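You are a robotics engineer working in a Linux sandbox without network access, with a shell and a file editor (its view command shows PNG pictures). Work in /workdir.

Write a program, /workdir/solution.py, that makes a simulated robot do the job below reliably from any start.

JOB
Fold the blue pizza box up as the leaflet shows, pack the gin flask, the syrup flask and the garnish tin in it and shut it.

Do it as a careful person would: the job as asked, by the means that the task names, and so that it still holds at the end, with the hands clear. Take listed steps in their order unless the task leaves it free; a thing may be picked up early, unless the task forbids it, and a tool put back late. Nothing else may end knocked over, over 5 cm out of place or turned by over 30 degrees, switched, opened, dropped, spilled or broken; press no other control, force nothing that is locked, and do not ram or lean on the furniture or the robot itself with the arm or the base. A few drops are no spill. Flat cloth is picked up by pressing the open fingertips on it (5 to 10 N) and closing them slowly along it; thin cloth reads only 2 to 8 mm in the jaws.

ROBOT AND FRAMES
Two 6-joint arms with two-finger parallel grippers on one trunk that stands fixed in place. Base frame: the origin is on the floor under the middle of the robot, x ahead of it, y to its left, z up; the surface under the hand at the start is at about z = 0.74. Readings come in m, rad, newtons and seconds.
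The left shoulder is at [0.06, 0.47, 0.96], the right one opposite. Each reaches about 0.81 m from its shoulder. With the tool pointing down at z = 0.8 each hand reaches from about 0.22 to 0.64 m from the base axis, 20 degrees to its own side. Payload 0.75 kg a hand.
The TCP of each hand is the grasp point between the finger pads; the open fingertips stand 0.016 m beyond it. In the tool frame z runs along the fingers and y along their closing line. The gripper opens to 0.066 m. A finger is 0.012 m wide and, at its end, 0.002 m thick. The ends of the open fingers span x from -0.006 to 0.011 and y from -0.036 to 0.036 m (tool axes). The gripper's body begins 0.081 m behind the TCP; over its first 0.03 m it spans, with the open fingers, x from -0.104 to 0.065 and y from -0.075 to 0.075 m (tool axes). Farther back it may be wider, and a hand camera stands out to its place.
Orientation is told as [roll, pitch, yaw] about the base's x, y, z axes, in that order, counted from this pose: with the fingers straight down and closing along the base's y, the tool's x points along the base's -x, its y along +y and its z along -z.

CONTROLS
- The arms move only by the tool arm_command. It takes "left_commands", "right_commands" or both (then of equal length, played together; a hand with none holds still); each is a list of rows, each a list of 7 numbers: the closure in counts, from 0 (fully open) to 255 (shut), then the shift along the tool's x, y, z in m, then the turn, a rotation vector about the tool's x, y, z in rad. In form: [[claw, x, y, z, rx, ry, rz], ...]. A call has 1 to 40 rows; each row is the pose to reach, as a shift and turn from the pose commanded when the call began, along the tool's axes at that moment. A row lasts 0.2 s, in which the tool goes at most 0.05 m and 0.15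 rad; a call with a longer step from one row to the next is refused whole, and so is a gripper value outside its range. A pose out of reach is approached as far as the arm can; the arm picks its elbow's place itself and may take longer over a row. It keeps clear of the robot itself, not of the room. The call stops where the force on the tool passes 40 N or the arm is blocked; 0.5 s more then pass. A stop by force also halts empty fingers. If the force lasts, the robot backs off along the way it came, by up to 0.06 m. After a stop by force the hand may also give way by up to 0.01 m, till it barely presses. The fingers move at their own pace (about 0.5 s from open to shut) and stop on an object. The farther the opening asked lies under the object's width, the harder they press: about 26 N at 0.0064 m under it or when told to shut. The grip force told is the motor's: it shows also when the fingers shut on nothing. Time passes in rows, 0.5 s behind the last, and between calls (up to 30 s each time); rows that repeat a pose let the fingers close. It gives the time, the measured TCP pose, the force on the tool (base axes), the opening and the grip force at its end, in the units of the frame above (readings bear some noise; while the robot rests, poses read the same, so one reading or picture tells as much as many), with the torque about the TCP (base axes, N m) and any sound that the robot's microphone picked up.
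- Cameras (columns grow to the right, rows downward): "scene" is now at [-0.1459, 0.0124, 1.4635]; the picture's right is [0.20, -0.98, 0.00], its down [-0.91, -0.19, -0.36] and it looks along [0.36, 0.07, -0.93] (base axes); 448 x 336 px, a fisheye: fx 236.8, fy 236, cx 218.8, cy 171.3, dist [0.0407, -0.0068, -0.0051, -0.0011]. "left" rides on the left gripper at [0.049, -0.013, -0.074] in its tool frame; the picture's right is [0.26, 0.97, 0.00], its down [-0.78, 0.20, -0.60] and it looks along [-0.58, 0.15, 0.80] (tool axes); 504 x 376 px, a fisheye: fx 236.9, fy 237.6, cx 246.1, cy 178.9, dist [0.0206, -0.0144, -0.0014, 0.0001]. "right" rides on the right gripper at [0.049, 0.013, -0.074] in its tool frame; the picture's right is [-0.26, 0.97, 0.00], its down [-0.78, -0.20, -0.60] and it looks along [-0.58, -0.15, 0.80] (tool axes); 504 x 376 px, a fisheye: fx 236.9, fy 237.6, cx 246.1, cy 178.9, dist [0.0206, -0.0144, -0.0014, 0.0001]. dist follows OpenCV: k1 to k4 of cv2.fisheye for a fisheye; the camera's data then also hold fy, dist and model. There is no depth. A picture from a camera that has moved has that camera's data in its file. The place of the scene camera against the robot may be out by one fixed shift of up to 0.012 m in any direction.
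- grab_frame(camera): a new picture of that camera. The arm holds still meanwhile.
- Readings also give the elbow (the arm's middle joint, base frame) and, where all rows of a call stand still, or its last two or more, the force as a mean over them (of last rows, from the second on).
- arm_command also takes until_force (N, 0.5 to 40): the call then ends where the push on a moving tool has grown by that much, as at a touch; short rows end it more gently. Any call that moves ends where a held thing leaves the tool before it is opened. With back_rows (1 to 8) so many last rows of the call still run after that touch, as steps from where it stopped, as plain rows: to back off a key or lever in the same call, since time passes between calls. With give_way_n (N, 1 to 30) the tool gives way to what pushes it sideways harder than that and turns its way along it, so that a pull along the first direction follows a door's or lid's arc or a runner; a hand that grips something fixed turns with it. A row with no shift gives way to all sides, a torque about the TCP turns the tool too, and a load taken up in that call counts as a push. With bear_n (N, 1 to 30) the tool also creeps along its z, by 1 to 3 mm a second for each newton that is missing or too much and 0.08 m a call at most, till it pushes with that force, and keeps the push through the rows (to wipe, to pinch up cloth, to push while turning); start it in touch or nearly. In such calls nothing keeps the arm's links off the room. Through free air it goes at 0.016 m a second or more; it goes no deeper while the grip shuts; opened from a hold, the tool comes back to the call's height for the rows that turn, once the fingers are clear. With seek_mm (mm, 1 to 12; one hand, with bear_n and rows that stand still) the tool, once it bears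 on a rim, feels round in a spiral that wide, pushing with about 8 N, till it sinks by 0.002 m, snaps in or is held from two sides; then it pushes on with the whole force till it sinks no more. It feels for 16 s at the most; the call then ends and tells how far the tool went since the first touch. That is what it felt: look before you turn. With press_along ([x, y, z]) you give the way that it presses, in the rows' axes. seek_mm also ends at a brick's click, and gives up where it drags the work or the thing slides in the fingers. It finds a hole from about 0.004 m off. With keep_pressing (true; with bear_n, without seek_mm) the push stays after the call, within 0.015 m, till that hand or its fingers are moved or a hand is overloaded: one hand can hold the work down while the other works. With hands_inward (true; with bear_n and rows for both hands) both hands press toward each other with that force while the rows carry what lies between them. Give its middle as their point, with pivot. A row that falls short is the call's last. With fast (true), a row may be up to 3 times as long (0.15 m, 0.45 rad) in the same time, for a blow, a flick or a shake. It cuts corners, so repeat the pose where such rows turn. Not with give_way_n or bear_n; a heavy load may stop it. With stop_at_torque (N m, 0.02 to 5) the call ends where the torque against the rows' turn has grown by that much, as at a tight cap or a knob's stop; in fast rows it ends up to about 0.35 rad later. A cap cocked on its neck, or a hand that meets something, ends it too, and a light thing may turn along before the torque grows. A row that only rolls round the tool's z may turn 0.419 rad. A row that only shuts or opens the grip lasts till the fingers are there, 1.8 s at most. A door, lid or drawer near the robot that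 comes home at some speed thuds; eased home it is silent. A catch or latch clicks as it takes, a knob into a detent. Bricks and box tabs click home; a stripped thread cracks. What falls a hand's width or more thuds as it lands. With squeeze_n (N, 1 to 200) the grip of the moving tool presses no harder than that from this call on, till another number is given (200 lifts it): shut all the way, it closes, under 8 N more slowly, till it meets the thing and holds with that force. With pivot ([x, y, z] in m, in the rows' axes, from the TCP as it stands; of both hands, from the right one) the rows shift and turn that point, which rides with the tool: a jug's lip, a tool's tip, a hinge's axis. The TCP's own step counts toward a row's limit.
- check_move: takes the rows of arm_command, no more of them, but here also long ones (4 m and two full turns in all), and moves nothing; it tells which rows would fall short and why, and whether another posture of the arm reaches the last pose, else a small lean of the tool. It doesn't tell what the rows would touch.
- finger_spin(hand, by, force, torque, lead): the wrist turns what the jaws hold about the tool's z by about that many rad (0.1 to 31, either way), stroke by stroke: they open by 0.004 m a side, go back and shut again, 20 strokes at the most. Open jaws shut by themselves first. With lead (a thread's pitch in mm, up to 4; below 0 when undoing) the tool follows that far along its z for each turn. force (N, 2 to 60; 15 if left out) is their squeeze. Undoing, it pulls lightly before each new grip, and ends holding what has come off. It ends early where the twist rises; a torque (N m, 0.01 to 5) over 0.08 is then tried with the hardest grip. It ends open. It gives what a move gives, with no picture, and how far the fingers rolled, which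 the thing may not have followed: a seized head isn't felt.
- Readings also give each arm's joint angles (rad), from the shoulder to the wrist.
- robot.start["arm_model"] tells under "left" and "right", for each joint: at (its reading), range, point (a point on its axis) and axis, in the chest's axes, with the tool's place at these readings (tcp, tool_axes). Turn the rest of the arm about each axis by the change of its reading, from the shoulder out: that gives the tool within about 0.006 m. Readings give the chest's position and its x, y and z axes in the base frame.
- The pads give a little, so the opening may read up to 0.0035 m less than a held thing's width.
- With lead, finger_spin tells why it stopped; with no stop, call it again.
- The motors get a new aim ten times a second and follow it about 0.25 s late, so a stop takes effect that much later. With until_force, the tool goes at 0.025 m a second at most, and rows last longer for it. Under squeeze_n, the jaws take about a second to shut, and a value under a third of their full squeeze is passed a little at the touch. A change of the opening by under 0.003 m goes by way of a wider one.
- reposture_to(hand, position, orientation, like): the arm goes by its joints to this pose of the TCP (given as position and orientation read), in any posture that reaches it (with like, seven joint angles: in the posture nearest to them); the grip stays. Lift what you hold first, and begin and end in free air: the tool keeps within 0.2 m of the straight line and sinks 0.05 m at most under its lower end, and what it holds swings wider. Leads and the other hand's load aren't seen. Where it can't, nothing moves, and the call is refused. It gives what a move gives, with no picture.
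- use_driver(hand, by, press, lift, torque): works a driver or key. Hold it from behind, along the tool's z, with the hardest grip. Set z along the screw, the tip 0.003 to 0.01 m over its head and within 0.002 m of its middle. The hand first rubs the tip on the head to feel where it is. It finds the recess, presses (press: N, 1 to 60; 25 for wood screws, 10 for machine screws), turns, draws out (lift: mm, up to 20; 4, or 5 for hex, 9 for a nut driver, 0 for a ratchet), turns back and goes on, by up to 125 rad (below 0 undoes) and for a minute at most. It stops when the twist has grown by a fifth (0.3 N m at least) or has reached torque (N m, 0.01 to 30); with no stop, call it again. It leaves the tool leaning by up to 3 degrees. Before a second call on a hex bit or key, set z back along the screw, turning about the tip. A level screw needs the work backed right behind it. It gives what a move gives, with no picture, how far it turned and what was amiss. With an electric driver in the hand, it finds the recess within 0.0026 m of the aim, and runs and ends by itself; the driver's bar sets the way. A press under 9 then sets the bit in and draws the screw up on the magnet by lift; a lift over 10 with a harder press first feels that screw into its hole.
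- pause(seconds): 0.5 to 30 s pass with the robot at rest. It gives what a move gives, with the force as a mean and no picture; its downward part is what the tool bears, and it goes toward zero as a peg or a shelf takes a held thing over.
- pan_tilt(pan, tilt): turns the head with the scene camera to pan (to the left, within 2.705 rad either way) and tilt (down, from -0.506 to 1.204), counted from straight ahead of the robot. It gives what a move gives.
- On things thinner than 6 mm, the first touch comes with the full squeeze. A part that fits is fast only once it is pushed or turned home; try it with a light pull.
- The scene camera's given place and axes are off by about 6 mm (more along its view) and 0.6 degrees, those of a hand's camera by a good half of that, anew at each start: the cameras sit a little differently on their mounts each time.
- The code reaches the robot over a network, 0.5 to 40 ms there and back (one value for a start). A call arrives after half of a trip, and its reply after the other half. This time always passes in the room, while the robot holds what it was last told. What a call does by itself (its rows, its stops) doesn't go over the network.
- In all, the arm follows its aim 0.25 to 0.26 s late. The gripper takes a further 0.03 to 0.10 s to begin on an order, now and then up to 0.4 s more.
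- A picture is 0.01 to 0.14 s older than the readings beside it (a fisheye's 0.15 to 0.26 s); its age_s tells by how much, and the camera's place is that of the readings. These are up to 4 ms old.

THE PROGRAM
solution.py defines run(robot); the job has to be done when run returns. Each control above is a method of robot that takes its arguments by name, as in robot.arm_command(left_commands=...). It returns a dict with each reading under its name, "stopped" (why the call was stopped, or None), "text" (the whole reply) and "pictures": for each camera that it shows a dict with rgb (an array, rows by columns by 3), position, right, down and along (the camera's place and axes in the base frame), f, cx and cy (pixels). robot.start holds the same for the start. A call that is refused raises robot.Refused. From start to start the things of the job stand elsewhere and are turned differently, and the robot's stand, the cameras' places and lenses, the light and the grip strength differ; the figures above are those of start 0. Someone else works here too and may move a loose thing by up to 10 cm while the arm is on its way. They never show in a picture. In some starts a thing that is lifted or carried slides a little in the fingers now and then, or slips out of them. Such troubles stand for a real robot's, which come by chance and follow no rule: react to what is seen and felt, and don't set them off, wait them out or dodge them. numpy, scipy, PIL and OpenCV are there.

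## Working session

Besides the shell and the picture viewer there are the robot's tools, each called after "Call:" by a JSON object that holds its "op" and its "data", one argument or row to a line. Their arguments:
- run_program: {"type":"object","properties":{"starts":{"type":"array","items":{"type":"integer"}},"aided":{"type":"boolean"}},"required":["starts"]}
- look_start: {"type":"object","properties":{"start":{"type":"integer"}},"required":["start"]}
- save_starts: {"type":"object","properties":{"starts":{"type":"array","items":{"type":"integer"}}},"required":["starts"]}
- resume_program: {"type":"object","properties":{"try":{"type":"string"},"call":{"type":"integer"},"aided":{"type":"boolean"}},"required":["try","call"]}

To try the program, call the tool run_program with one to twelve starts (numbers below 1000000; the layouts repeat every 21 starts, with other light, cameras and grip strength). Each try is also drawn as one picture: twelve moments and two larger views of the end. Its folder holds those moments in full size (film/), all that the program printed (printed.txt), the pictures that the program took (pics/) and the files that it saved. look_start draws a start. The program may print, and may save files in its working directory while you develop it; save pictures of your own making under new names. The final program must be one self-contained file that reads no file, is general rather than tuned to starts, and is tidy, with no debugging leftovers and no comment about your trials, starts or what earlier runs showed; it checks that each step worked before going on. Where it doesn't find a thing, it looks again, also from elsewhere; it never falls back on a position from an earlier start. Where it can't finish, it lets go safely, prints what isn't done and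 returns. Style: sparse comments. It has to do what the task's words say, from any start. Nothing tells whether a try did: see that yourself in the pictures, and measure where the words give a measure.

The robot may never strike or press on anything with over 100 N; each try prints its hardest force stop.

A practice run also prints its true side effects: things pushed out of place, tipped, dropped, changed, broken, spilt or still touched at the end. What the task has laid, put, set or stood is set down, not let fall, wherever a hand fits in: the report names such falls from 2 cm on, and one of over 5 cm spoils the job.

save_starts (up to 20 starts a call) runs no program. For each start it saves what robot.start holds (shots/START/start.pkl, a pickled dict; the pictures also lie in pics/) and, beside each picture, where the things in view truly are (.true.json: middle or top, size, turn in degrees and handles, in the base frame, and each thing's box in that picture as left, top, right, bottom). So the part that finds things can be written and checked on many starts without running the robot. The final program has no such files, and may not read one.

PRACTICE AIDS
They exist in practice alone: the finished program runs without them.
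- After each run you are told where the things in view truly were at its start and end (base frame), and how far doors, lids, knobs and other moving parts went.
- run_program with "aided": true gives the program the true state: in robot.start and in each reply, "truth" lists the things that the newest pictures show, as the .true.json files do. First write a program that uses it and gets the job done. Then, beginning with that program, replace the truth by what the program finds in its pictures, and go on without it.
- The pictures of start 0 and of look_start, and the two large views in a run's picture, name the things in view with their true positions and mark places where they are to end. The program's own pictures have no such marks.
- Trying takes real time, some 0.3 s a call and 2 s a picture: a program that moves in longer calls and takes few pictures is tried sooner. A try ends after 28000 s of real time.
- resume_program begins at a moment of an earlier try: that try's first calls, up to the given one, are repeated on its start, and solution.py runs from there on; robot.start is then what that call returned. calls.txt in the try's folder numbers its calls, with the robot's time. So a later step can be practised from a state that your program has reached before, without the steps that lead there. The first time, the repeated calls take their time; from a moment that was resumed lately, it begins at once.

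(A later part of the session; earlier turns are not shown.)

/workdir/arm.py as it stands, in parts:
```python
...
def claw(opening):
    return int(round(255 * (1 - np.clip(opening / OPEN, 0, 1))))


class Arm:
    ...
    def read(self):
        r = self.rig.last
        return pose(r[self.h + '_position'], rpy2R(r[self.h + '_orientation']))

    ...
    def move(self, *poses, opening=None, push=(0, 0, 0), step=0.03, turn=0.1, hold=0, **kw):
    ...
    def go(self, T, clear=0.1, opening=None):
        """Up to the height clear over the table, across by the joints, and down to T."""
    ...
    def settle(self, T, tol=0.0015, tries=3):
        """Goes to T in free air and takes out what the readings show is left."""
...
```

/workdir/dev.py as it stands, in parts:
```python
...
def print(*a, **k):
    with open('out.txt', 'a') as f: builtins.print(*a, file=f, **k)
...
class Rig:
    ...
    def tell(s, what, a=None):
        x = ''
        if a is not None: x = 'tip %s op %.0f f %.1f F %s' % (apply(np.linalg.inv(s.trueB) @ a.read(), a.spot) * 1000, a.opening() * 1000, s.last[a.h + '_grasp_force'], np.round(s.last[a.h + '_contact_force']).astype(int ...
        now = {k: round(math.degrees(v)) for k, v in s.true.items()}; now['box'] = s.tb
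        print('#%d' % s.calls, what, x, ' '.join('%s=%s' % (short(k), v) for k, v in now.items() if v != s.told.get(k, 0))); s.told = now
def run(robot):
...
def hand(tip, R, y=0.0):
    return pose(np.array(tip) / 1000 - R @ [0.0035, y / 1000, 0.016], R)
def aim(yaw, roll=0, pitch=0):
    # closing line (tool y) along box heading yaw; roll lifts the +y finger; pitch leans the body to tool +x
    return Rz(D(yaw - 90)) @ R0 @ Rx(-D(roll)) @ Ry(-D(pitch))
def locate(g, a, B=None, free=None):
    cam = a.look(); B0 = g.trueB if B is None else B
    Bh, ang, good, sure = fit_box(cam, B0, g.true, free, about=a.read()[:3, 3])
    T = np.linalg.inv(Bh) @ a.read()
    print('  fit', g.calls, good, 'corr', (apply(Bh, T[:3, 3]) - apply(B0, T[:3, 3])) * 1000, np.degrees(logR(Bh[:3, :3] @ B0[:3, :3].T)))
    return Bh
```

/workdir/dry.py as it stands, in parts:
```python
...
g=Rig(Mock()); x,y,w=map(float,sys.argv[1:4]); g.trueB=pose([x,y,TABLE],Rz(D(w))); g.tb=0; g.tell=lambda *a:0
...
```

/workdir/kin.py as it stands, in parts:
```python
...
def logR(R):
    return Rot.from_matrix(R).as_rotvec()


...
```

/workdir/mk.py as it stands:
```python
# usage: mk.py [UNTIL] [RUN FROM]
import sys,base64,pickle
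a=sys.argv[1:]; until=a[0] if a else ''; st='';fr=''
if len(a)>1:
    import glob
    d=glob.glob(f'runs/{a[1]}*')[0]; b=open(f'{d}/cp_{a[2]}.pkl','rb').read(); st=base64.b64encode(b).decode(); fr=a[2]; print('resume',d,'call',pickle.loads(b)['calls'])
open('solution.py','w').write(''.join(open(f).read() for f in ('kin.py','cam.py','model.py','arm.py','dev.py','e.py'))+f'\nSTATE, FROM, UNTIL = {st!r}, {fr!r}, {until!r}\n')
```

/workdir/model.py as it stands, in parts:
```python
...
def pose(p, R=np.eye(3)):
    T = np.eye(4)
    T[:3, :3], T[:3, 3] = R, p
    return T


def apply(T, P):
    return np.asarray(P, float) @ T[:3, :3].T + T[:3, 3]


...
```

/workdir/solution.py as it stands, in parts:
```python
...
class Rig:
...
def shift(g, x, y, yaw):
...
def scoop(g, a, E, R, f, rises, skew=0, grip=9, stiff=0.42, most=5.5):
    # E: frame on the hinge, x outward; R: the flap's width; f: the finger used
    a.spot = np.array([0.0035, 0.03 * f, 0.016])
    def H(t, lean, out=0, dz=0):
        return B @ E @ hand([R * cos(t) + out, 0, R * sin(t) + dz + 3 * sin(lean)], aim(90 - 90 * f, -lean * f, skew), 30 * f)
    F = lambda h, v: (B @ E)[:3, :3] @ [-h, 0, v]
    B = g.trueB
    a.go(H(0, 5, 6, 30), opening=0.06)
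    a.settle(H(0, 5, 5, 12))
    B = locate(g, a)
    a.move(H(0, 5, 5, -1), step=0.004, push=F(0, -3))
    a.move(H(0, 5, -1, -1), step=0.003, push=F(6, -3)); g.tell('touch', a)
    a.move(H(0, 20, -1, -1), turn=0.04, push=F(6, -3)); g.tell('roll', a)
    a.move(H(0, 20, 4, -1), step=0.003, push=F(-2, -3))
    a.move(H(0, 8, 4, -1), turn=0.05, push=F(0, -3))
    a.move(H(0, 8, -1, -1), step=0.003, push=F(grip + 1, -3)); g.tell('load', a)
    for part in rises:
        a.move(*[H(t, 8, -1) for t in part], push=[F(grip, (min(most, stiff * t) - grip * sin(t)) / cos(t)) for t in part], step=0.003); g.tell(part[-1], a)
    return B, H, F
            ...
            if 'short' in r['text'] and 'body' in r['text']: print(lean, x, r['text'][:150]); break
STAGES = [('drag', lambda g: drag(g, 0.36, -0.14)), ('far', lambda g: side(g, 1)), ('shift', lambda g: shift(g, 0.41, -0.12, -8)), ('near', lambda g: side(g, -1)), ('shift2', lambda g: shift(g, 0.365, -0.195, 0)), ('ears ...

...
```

```bash
cd /workdir; cp e.py e_main.py; cat > e.py <<'E'
def probe(g):
    a, l = g.right, g.left
    a.go(hand([330, -200, 880], aim(180)))
    def bad(T, op=0.06):
        T = np.linalg.inv(a.sent) @ T
        r = g.robot.check_move(right_commands=[[claw(op), *map(float, T[:3, 3]), *map(float, logR(T[:3, :3]))]])
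        return 'would meet' in r['text']
    def limit(f, lo, hi):
        if bad(f(hi)): return None
        for _ in range(7):
            m = (lo + hi) / 2
            if bad(f(m)): lo = m
            else: hi = m
        return round(hi)
    for yaw in (180, 155, 90):
        for z in (730, 742, 760, 780):
            print('deck', yaw, z, [limit(lambda x: hand([x, -150, z], aim(yaw, -lean), 30), 150, 320) for lean in (0, 8, 14, 20)])
    l.go(hand([400, 0, 850], aim(180))); l.settle(hand([400, 0, 850], aim(180))); print(l.read())
    for yaw in (0, 90, 180):
        a.go(hand([400, -280, 850], aim(yaw)))
        for dx in (0, -50, -100):
            print('hand', yaw, dx, [limit(lambda y: hand([400 + dx, -y, 850 + dz], aim(yaw)), -20, 280) for dz in (-60, 0, 60)])
STAGES = [('p', probe)]
E
python3 mk.py
```

```text
(no output)
```

Call:
{"op": "run_program", "data": {
  "starts": [12],
  "aided": true
}}

```text
start 12: the program ran to its end; ended at 36 s after 610 calls; force stops 0; side effects: none; picture: runs/040_start12/film.png
truly, at the start (base frame, m): blue pizza box middle [0.321, -0.162, 0.741], turned 170.0 degrees; gin flask middle [0.354, 0.23, 0.751], turned 14.0 degrees; blue pizza box inside top [0.32, -0.164, 0.743], turned 170.0 degrees; syrup flask middle [0.596, 0.126, 0.751], turned 80.0 degrees; garnish tin middle [0.452, 0.112, 0.752], turned 22.0 degrees; blue pizza box front wall middle [0.342, -0.041, 0.741], turned to -0.0 degrees (shut 90.0, open 0.0); blue pizza box inner wall middle [0.352, 0.015, 0.741], turned to 0.0 degrees (shut 90.0, open 0.0); blue pizza box wall top middle [0.347, -0.013, 0.741], turned to -0.0 degrees (shut 90.0, open 0.0); blue pizza box left side middle [0.436, -0.182, 0.741], turned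 to 0.0 degrees (shut 90.0, open 0.0); blue pizza box right side middle [0.205, -0.142, 0.741], turned to -0.0 degrees (shut 90.0, open 0.0); blue pizza box left front ear middle [0.457, -0.062, 0.741], turned to -0.0 degrees (shut 90.0, open 0.0); blue pizza box right front ear middle [0.227, -0.021, 0.741], turned to -0.0 degrees (shut 90.0, open 0.0); blue pizza box back wall middle [0.299, -0.282, 0.741], turned to -0.0 degrees (shut 90.0, open 0.0); blue pizza box left back ear middle [0.415, -0.302, 0.741], turned to 0.0 degrees (shut 90.0, open 0.0); blue pizza box right back ear middle [0.184, -0.262, 0.741], turned to 0.0 degrees (shut 90.0, open 0.0); blue pizza box lid middle [0.279, -0.398, 0.741], turned to 0.0 degrees (shut 90.0, open 0.0)
truly, at the end (base frame, m): blue pizza box middle [0.321, -0.162, 0.741], turned 170.0 degrees; gin flask middle [0.354, 0.23, 0.751], turned 14.0 degrees; blue pizza box inside top [0.32, -0.164, 0.743], turned 170.0 degrees; syrup flask middle [0.596, 0.126, 0.751], turned 80.0 degrees; garnish tin middle [0.452, 0.112, 0.752], turned 22.0 degrees; blue pizza box left back ear middle [0.415, -0.302, 0.741], turned to 0.0 degrees (shut 90.0, open 0.0); blue pizza box inner wall middle [0.352, 0.015, 0.741], turned to 0.0 degrees (shut 90.0, open 0.0); blue pizza box wall top middle [0.347, -0.013, 0.741], turned to -0.0 degrees (shut 90.0, open 0.0); blue pizza box front wall middle [0.342, -0.041, 0.741], turned to -0.0 degrees (shut 90.0, open 0.0); blue pizza box left front ear middle [0.457, -0.062, 0.741], turned to -0.0 degrees (shut 90.0, open 0.0); blue pizza box back wall middle [0.299, -0.282, 0.741], turned to -0.0 degrees (shut 90.0, open 0.0); blue pizza box left side middle [0.436, -0.182, 0.741], turned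 to 0.0 degrees (shut 90.0, open 0.0); blue pizza box left lid wing middle [0.384, -0.42, 0.741], turned to 0.0 degrees (shut 90.0, open 0.0); blue pizza box lid middle [0.279, -0.398, 0.741], turned to 0.0 degrees (shut 90.0, open 0.0); blue pizza box right front ear middle [0.227, -0.021, 0.741], turned to -0.0 degrees (shut 90.0, open 0.0); blue pizza box right back ear middle [0.184, -0.262, 0.741], turned to 0.0 degrees (shut 90.0, open 0.0)
truly, parts that move: blue pizza box front wall turns from 90 (shut) to 0 (open) degrees: -0 at the start, -0 to -0 on the way, -0 at the end; blue pizza box inner wall turns from 90 (shut) to 0 (open) degrees: 0 at the start, 0 to 0 on the way, 0 at the end; blue pizza box wall top turns from 90 (shut) to 0 (open) degrees: -0 at the start, -0 to -0 on the way, -0 at the end; blue pizza box left side turns from 90 (shut) to 0 (open) degrees: 0 at the start, 0 to 0 on the way, 0 at the end; blue pizza box right side turns from 90 (shut) to 0 (open) degrees: -0 at the start, -0 to -0 on the way, -0 at the end; blue pizza box left front ear turns from 90 (shut) to 0 (open) degrees: -0 at the start, -0 to -0 on the way, -0 at the end; blue pizza box right front ear turns from 90 (shut) to 0 (open) degrees: -0 at the start, -0 to -0 on the way, -0 at the end; blue pizza box back wall turns from 90 (shut) to 0 (open) degrees: -0 at the start, -0 to -0 on the way, -0 at the end
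```

```bash
cd /workdir; d=$(ls -d runs/* | tail -1); echo $d; cut -c1-190 $d/out.txt; cp e_main.py e.py
```

```text
runs/040_start12
-- p call 0 t 0
deck 180 730 [220, 235, 246, 256]
deck 180 742 [206, 232, 243, 255]
deck 180 760 [204, 215, 223, 250]
deck 180 780 [202, 210, 218, 223]
deck 155 730 [220, 234, 244, 254]
deck 155 742 [212, 232, 242, 251]
deck 155 760 [212, 220, 227, 240]
deck 155 780 [204, 212, 220, 228]
deck 90 730 [236, 235, 235, 236]
deck 90 742 [227, 224, 222, 224]
deck 90 760 [200, 200, 200, 200]
deck 90 780 [191, 192, 196, 199]
[[ 0.  -1.  -0.   0.4]
 [-1.  -0.   0.   0. ]
 [-0.   0.  -1.   0.9]
 [ 0.   0.   0.   1. ]]
hand 0 0 [95, 74, 97]
hand 0 -50 [57, 41, 67]
hand 0 -100 [36, -18, 25]
hand 90 0 [100, 76, 114]
hand 90 -50 [60, 46, 88]
hand 90 -100 [43, 46, 60]
hand 180 0 [102, 137, 151]
hand 180 -50 [64, 83, 123]
hand 180 -100 [43, -11, 76]
```

```bash
cd /workdir
python3 - <<'E'
s=open('dev.py').read()
s=s.replace("free, about=","free, spread=(0.008, 0.008, 0.002, 0.03, 0.03, 0.03), about=")
open('dev.py','w').write(s)
s=open('e.py').read()
a=s.index("    a.go(H(0, 5, 6, 30)"); b=s.index("    for part in rises")
s=s[:a]+'''    a.go(H(0, 2, 6, 30), opening=0.06)
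    a.settle(H(0, 2, 5, 12))
    B = locate(g, a)
    a.move(H(0, 2, 5, -2), step=0.004, push=F(0, -4))
    dz = apply(np.linalg.inv(B) @ a.read(), a.spot)[2]; B = B @ pose([0, 0, dz]); print('  dz %.1f' % (dz * 1000))
    for k in range(2):
        a.move(H(0, 2, -1, -1), step=0.003, push=F(6, -3)); g.tell('touch', a)
        a.move(H(0, 15, -1, -1), turn=0.04, push=F(6, -5)); g.tell('roll', a)
        a.move(H(0, 14, 2, -1), H(0, 2 + 5 * k, 3, -1), step=0.003, turn=0.05, push=F(-1, -3)); g.tell('off', a)
    a.move(H(0, 8, -1, -1), step=0.003, push=F(grip + 1, -3)); g.tell('load', a)
'''+s[b:]
s=s.replace("shift(g, 0.41, -0.12, -8)","shift(g, 0.415, -0.115, -8)")
open('e.py','w').write(s)
s=open('dev.py').read()
s=s.replace("round(math.degrees(v)) for","round(math.degrees(v), 1 if abs(v) < 0.1 else None) for").replace("if v != s.told.get(k, 0))); s.told = now","if (v != s.told.get(k) if k == 'box' else abs(v - s.told.get(k, 0)) > 0.25))); s.told = now")
open('dev.py','w').write(s)
E
python3 dry.py 0.415 -0.115 -8 near; python3 mk.py '' 037 shift
```

```text
  dz -1.9
near ok 
   left 0.571 [0.69 0.13 0.87 0.37 0.68 2.02] [0.92 1.11 2.02 0.41 0.81 2.43]
   right 0.441 [ 0.75  0.3   1.71 -0.41  0.58 -0.87] [ 1.1   0.61  1.97  0.24  0.87 -0.02]
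resume runs/037_start12 call 42
```

Call:
{"op": "resume_program", "data": {
  "try": "037_start12",
  "call": 42,
  "aided": true
}}

```text
start 12: the program ran to its end; ended at 305 s after 134 calls; force stops 0; side effects: none; picture: runs/041_start12/film.png
truly, at the start (base frame, m): blue pizza box middle [0.321, -0.162, 0.741], turned 170.0 degrees; gin flask middle [0.354, 0.23, 0.751], turned 14.0 degrees; blue pizza box inside top [0.32, -0.164, 0.743], turned 170.0 degrees; syrup flask middle [0.596, 0.126, 0.751], turned 80.0 degrees; garnish tin middle [0.452, 0.112, 0.752], turned 22.0 degrees; blue pizza box front wall middle [0.342, -0.041, 0.741], turned to -0.0 degrees (shut 90.0, open 0.0); blue pizza box inner wall middle [0.352, 0.015, 0.741], turned to 0.0 degrees (shut 90.0, open 0.0); blue pizza box wall top middle [0.347, -0.013, 0.741], turned to -0.0 degrees (shut 90.0, open 0.0); blue pizza box left side middle [0.436, -0.182, 0.741], turned to 0.0 degrees (shut 90.0, open 0.0); blue pizza box right side middle [0.205, -0.142, 0.741], turned to -0.0 degrees (shut 90.0, open 0.0); blue pizza box left front ear middle [0.457, -0.062, 0.741], turned to -0.0 degrees (shut 90.0, open 0.0); blue pizza box right front ear middle [0.227, -0.021, 0.741], turned to -0.0 degrees (shut 90.0, open 0.0); blue pizza box back wall middle [0.299, -0.282, 0.741], turned to -0.0 degrees (shut 90.0, open 0.0); blue pizza box left back ear middle [0.415, -0.302, 0.741], turned to 0.0 degrees (shut 90.0, open 0.0); blue pizza box right back ear middle [0.184, -0.262, 0.741], turned to 0.0 degrees (shut 90.0, open 0.0); blue pizza box lid middle [0.279, -0.398, 0.741], turned to 0.0 degrees (shut 90.0, open 0.0)
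truly, at the end (base frame, m): blue pizza box middle [0.362, -0.19, 0.742], turned 177.0 degrees; gin flask middle [0.354, 0.23, 0.751], turned 14.0 degrees; blue pizza box inside top [0.362, -0.192, 0.743], turned 177.0 degrees; syrup flask middle [0.596, 0.126, 0.751], turned 80.0 degrees; garnish tin middle [0.452, 0.116, 0.752], turned 20.0 degrees; blue pizza box inner wall middle [0.37, -0.011, 0.741], turned to 0.0 degrees (shut 90.0, open 0.0); blue pizza box wall top middle [0.368, -0.039, 0.742], turned to -0.0 degrees (shut 90.0, open 0.0); blue pizza box front wall middle [0.367, -0.068, 0.742], turned to 0.0 degrees (shut 90.0, open 0.0); blue pizza box left front ear middle [0.432, -0.095, 0.77], turned to 79.9 degrees (shut 90.0, open 0.0); blue pizza box right side middle [0.245, -0.185, 0.742], turned to 0.3 degrees (shut 90.0, open 0.0); blue pizza box right front ear middle [0.25, -0.063, 0.742], turned to 0.3 degrees (shut 90.0, open 0.0); blue pizza box left side middle [0.456, -0.194, 0.767], turned to 83.9 degrees (shut 90.0, open 0.0); blue pizza box right back ear middle [0.24, -0.307, 0.742], turned to 0.3 degrees (shut 90.0, open 0.0); blue pizza box left back ear middle [0.424, -0.291, 0.77], turned to 80.3 degrees (shut 90.0, open 0.0); blue pizza box back wall middle [0.356, -0.312, 0.741], turned to 0.0 degrees (shut 90.0, open 0.0); blue pizza box right lid wing middle [0.244, -0.428, 0.742], turned to 0.3 degrees (shut 90.0, open 0.0)
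truly, parts that move: blue pizza box front wall turns from 90 (shut) to 0 (open) degrees: -0 at the start, -2.5 to 0.1 on the way, 0 at the end; blue pizza box inner wall turns from 90 (shut) to 0 (open) degrees: 0 at the start, 0 to 1.7 on the way, 0 at the end; blue pizza box wall top turns from 90 (shut) to 0 (open) degrees: -0 at the start, -0.1 to 0.9 on the way, -0 at the end; blue pizza box left side turns from 90 (shut) to 0 (open) degrees: 0 at the start, 0 to 90.6 on the way, 83.9 at the end; blue pizza box right side turns from 90 (shut) to 0 (open) degrees: -0 at the start, -0 to 0.6 on the way, 0.3 at the end; blue pizza box left front ear turns from 90 (shut) to 0 (open) degrees: -0 at the start, -0.7 to 135 on the way, 79.9 at the end; blue pizza box right front ear turns from 90 (shut) to 0 (open) degrees: -0 at the start, -0 to 0.3 on the way, 0.3 at the end; blue pizza box back wall turns from 90 (shut) to 0 (open) degrees: -0 at the start, -1.1 to 0.4 on the way, 0 at the end
```

```bash
cd /workdir; d=$(ls -d runs/* | tail -1); echo $d; cut -c1-190 $d/out.txt
```

```text
runs/041_start12
-- shift call 42 t 70
  fit 47 184 corr [-3.6  9.4  0.4] [-2.2 -1.8 -0.3]
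#49 pinched tip [ 92.  -43.   25.4] op 2 f 32.7 F [-5 -4  6] s+=90 e++=-0.7 e+-=-0.7 box=(0.349, -0.137, 0.741, -12.0, 0)
#50 moved tip [ 92.1 -43.5  25.8] op 2 f 33.2 F [-18 -12   3] s+=91 back=0.4 e--=0.4 box=(0.416, -0.114, 0.742, -8.0, 1)
#52 shifted  s+=84 back=-0.0 box=(0.416, -0.114, 0.741, -8.0, 0)
-- near call 52 t 85
#62 press tip [10.7 12.4  3.3] op 66 f 0.0 F [-3  2 10] w-=0.3 box=(0.416, -0.113, 0.741, -8.0, 0)
  fit 67 84 corr [ 0.1  2.7 -0.4] [-0.9 -0.9 -0.3]
  dz 1.5
#69 touch tip [-141.9  -18.2    1.3] op 61 f 3.4 F [-13 -11   2] s-=0.6
#70 roll tip [-141.8  -14.5    1.3] op 60 f 1.9 F [ 3 15 -6] s-=0.2 box=(0.417, -0.113, 0.741, -7.0, 0)
#71 off tip [-147.9  -16.3    0.9] op 60 f 0.0 F [ -9 -16  11] 
#72 touch tip [-142.2  -17.6    0.9] op 60 f 0.1 F [-13 -11   8] box=(0.417, -0.112, 0.741, -7.0, 0)
#73 roll tip [-141.8  -15.     1.2] op 60 f 1.5 F [ 4 16 -5] 
#74 off tip [-147.7  -17.2    0.2] op 60 f 0.1 F [ -9 -14   9] 
#75 load tip [-141.7  -18.2    0.6] op 61 f 3.8 F [-12  -7   3] s+=83 box=(0.419, -0.112, 0.741, -7.0, 0)
#76 18 tip [-132.7  -15.3   23. ] op 60 f 0.0 F [-1 -1 -8] box=(0.42, -0.112, 0.741, -7.0, 0)
#77 45 tip [-121.6  -17.4   39.9] op 60 f 0.0 F [-2 -3 -7] 
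#78 75 tip [-104.6  -17.8   41.8] op 60 f 0.0 F [ -9 -13   0] 
#80 over tip [-64.4 -44.1  20.4] op 28 f 0.0 F [-9 -7  4] 
#81 held tip [-62.9 -41.5  20.5] op 28 f 0.0 F [-4 -3  3] box=(0.42, -0.112, 0.741, -6.0, 0)
#82 back tip [-104.5  -39.1   40.9] op 28 f 0.0 F [11 10 -6] 
  fit 85 78 corr [0.8 1.  0.1] [-1.1  0.3 -1.1]
#85 rest  
-- shift2 call 87 t 153
  fit 91 179 corr [ 0.   2.1 -0.6] [-1.9 -1.3 -1.5]
#93 pinched tip [ 92.2 -50.7  18.2] op 2 f 33.0 F [6 4 6] s+=89 box=(0.418, -0.108, 0.741, -6.0, 0)
#94 moved tip [ 91.8 -50.3  19.6] op 2 f 32.6 F [7 4 3] s+=90 lid=0.3 box=(0.367, -0.193, 0.742, -1.0, 0)
#96 shifted  s+=84
-- ears call 96 t 172
#103 press tip [  0.4 180.8   1.9] op 66 f 0.2 F [-1  1  5] 
  fit 106 301 corr [-3.5  3.3 -1.8] [-1.7 -2.  -1.7]
#108 pinched tip [ 91.5 128.6  22.4] op 2 f 32.8 F [16 15  0] s+=90 e++=1.1 box=(0.364, -0.193, 0.742, -2.0, 0)
#109 ear tip [68.4 70.3 23.2] op 2 f 33.3 F [ 4  4 -2] inner=0.5 e++=135 back=-0.7 box=(0.363, -0.192, 0.743, -2.0, 0)
#113 rest  front=-0.8 top=0.4 s+=84 e++=80 back=0.1 box=(0.361, -0.192, 0.742, -3.0, 0)
  fit 116 57 corr [1.2 2.7 0.3] [-0.2 -1.4 -1. ]
#118 pinched tip [-88.2 127.3  28.4] op 0 f 25.8 F [ -9 -14   2] 
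#119 ear tip [-65.8  71.2  32.4] op 0 f 25.9 F [ 7 10 -5] 
#123 rest  
  fit 126 104 corr [-0.1  0.3 -0.7] [-1.9 -0.5 -0.8]
#128 pinched tip [  91.  -127.1   26.9] op 2 f 32.9 F [14  5 -7] s+=89 e+-=0.6
#129 ear tip [ 67.4 -67.2  26.7] op 2 f 32.7 F [-13  -6   5] e+-=135
#133 rest  front=0.0 top=-0.1 s+=84 e+-=80 box=(0.362, -0.192, 0.742, -3.0, 0)
  fit 136 91 corr [1.4 0.4 0.2] [-0.8 -1.1 -0.6]
#138 pinched tip [ -89.9 -127.3   32.6] op 0 f 26.3 F [-9 -5  3] 
#139 ear tip [-66.4 -70.6  30.2] op 0 f 26.2 F [-8 -9  3] 
#143 rest  
-- front call 144 t 299
5 225 right hand would fall short: row 1 (row 1: the arm would meet the robot's body; short by 0.005 m and 0.0 rad; no clear posture reaches the last pose f
8 230 right hand would fall short: row 1 (row 1: the arm would meet the robot's body; short by 0.006 m and 0.0 rad; no clear posture reaches the last pose f
14 240 right hand would fall short: row 1 (row 1: the arm would meet the robot's body; short by 0.007 m and 0.017 rad; no clear posture reaches the last pose
20 250 right hand would fall short: row 1 (row 1: the arm would meet the robot's body; short by 0.008 m and 0.017 rad; no clear posture reaches the last pose
```

```bash
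cd /workdir; echo ------; cat kin.py; echo ------; cat arm.py
```

```text
------
import math
import numpy as np
from scipy.spatial.transform import Rotation as Rot

D = math.radians
R0 = np.diag([-1.0, 1.0, -1.0])
SIDE = {'left': -1.0, 'right': 1.0}
L1, L2, L3, A1 = 0.3059, 0.3, 0.1998, 0.1963


def Rx(a):
    c, s = math.cos(a), math.sin(a)
    return np.array([[1, 0, 0], [0, c, -s], [0, s, c]])


def Ry(a):
    c, s = math.cos(a), math.sin(a)
    return np.array([[c, 0, s], [0, 1, 0], [-s, 0, c]])


def Rz(a):
    c, s = math.cos(a), math.sin(a)
    return np.array([[c, -s, 0], [s, c, 0], [0, 0, 1]])


def rpy2R(o):
    return Rz(o[2]) @ Ry(o[1]) @ Rx(o[0]) @ R0


def logR(R):
    return Rot.from_matrix(R).as_rotvec()


def expR(v):
    return Rot.from_rotvec(v).as_matrix()


def shoulder(h):
    return np.array([0.06, -0.47 * SIDE[h], 0.96])


def fk(h, q, jac=False):
    s = SIDE[h]
    S = shoulder(h)
    Ra = Rz(s * q[0])
    E = S + Ra @ Ry(q[1] + A1) @ [0, 0, L1]
    Rf = Ra @ Ry(q[1] + q[2])
    W = E + Rf[:, 2] * L2
    Rg = Rf @ Rz(s * q[3])
    R = Rg @ Ry(q[4]) @ Rz(s * q[5])
    p = W + R[:, 2] * L3
    if not jac:
        return p, R
    ax = [np.array([0, 0, s]), Ra[:, 1], Ra[:, 1], s * Rf[:, 2], Rg[:, 1], s * R[:, 2]]
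    pt = [S, S, E, W, W, W]
    return p, R, np.array([np.r_[np.cross(a, p - o), a] for a, o in zip(ax, pt)]).T


def ik(h, p, R, near=None):
    s = SIDE[h]
    w = p - R[:, 2] * L3 - shoulder(h)
    d = np.linalg.norm(w)
    if d > L1 + L2 - 1e-4:
        return None
    head = math.atan2(w[1], w[0])
    lean = math.atan2(math.hypot(w[0], w[1]), w[2])
    a = math.acos((L1 * L1 + d * d - L2 * L2) / (2 * L1 * d))
    b = math.acos((L2 * L2 + d * d - L1 * L1) / (2 * L2 * d))
    q2 = lean - a - A1
    q3 = lean + b - q2
    M = (Rz(head) @ Ry(q2 + q3)).T @ R
    q5 = math.acos(np.clip(M[2, 2], -1, 1))
    q4 = math.atan2(M[1, 2], M[0, 2])
    q6 = math.atan2(M[2, 1], -M[2, 0])
    q = np.array([s * head, q2, q3, s * q4, q5, s * q6])
    if near is not None:
        wrap = lambda x: (x + math.pi) % (2 * math.pi) - math.pi
        alt = q * [1, 1, 1, 1, -1, 1] + [0, 0, 0, math.pi, 0, math.pi]
        cands = [near + wrap(c - near) for c in (q, alt)]
        q = min(cands, key=lambda c: np.abs(c - near).sum())
    return q


def q6(r, h):
    return np.delete(np.array(r[h + '_joint angles']), 2)
------
TABLE = 0.74
OPEN = 0.066
FRICTION = np.array([3, 20, 9, 5, 5, 5]) / 1000
SAG = np.array([0, 14, -2, 0, 12, 0]) / 1000
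YIELD = np.array([5.5, 3.5, 2.3, 10, 8, 40]) / 1000
LOW = np.array([-3.0, -1.75, 0.25, -3.0, -1.8, -3.0])
HIGH = np.array([3.0, 1.18, 3.0, 3.0, 2.15, 3.0])


class Failed(Exception):
    pass


def blend(A, B, k):
    return pose(A[:3, 3] + (B[:3, 3] - A[:3, 3]) * k, A[:3, :3] @ expR(logR(A[:3, :3].T @ B[:3, :3]) * k))


def apart(A, B):
    return np.linalg.norm(A[:3, 3] - B[:3, 3]), np.linalg.norm(logR(A[:3, :3].T @ B[:3, :3]))


def claw(opening):
    return int(round(255 * (1 - np.clip(opening / OPEN, 0, 1))))


class Arm:
    """One arm: keeps the commanded pose and leads the joints by their friction and sag."""

    def __init__(self, rig, h):
        self.rig, self.h = rig, h
        self.want = self.read()
        self.sent = self.want.copy()
        self.q = ik(h, self.want[:3, 3], self.want[:3, :3], q6(rig.last, h))
        self.lead = np.zeros(6)
        self.trim = np.zeros(6)
        self.force, self.spot = np.zeros(3), np.array([0.0035, 0, 0.016])
        self.grip = claw(self.opening())
        self.mount = mount_guess(h)

    def read(self):
        r = self.rig.last
        return pose(r[self.h + '_position'], rpy2R(r[self.h + '_orientation']))

    def opening(self):
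        return self.rig.last[self.h + '_opening']

    def solve(self, T, near=None):
        q = ik(self.h, T[:3, 3], T[:3, :3], self.q if near is None else near)
        return q if q is not None and (q > LOW).all() and (q < HIGH).all() else None

    def strain(self, q, force):
        """How far the joints give when the fingertip pushes with this force."""
        _, R, J = fk(self.h, q, True)
        return YIELD * (J.T @ np.r_[force, np.cross(R @ self.spot, force)])

    def command(self):
        return pose(*fk(self.h, self.q + self.lead * FRICTION - SAG + self.trim + self.strain(self.q, self.force)))

    def plan(self, poses, opening, push, step, turn):
        """Commanded poses and claw values along the straight legs through poses."""
        out, last = [], self.sent
        for T, width, F in zip(poses, opening, push):
            start, F0, F = self.want, self.force, self.force if F is None else np.array(F, float)
            d, a = apart(start, T)
            n = max(1, math.ceil(max(d / step, a / turn, np.linalg.norm(F - F0) / 4) - 1e-6))
            self.grip = self.grip if width is None else claw(width)
            for k in range(1, n + 1):
                q = self.solve(blend(start, T, k / n))
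                self.lead = np.clip(self.lead + (q - self.q) / 0.003 + self.strain(q, (F - F0) / n) / 0.006, -1, 1)
                self.q, self.force = q, F0 + (F - F0) * k / n
                C = self.command()
                d, a = apart(last, C)
                m = max(1, math.ceil(max(d / 0.048, a / 0.145)))
                out += [(blend(last, C, j / m), self.grip) for j in range(1, m + 1)]
                last = C
            self.want = T
        return out

    def reaches(self, *poses):
        start, q = self.want, self.q
        for T in poses:
            for k in np.linspace(0, 1, 9)[1:]:
                q = self.solve(blend(start, T, k), q)
                if q is None:
                    return False
            start = T
        return True

    def rows(self, part):
        inv = np.linalg.inv(self.sent)
        self.sent = part[-1][0]
        return [[g, *map(float, (inv @ C)[:3, 3]), *map(float, logR((inv @ C)[:3, :3]))] for C, g in part]

    def move(self, *poses, opening=None, push=(0, 0, 0), step=0.03, turn=0.1, hold=0, **kw):
        if not self.reaches(*poses):
            raise Failed('the %s hand cannot reach %s' % (self.h, np.round(poses[-1][:3, 3], 3)))
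        opening, push = (v if isinstance(v, list) else [v] * len(poses) for v in (opening, push))
        plan = self.plan(poses, opening, push, step, turn)
        plan += plan[-1:] * hold
        for i in range(0, len(plan), 40):
            r = self.rig.send(**{self.h + '_commands': self.rows(plan[i:i + 40])}, **kw)
            if 'out of reach' in r['text']:
                raise Failed('the %s hand was held back' % self.h)
            if r['stopped']:
                self.want = self.sent = self.read()
                self.q, self.lead, self.force = self.solve(self.want), np.zeros(6), np.zeros(3)
                break
        return r

    def go(self, T, clear=0.1, opening=None):
        """Up to the height clear over the table, across by the joints, and down to T."""
        def over(P):
            return pose(P[:3, 3] + [0, 0, max(0.0, TABLE + clear - apply(P, [0, 0, 0.016])[2])], P[:3, :3])

        q0, q1 = self.solve(over(self.want)), ik(self.h, over(T)[:3, 3], T[:3, :3])
        if q0 is None or q1 is None:
            raise Failed('the %s hand cannot get to %s' % (self.h, np.round(T[:3, 3], 3)))
        n = 1 + int(np.abs(q1 - q0).max() / 0.14)
        way = [over(pose(*fk(self.h, q0 + (q1 - q0) * k / n))) for k in range(n + 1)]
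        return self.move(*way, T, opening=[None] + [opening] * (n + 1), step=0.04, turn=0.14)

    def jaws(self, opening, hold=1, **kw):
        self.grip = claw(opening)
        return self.rig.send(**{self.h + '_commands': [[self.grip] + [0.0] * 6] * hold}, **kw)

    def rest(self):
        """Drops the lead: the joints' friction keeps the pose and the push."""
        self.lead = np.zeros(6)
        return self.rig.send(**{self.h + '_commands': self.rows([(self.command(), self.grip)])})

    def settle(self, T, tol=0.0015, tries=3):
        """Goes to T in free air and takes out what the readings show is left."""
        self.move(T, step=0.02)
        for _ in range(tries):
            now = self.read()
            d, a = apart(now, T)
            if d < tol and a < 6 * tol:
                break
            q = self.solve(now)
            sent = ik(self.h, self.sent[:3, 3], self.sent[:3, :3], q)
            self.trim = np.clip(sent - q + SAG - self.lead * FRICTION, -0.025, 0.025)
            self.want, self.q = now, q
            self.move(T)

    def look(self):
        self.rig.pause(0.5)
        cam = Cam(self.rig.frame(self.h))
        C = self.read() @ self.mount
        cam.p, cam.R = C[:3, 3], C[:3, :3]
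        return cam
```

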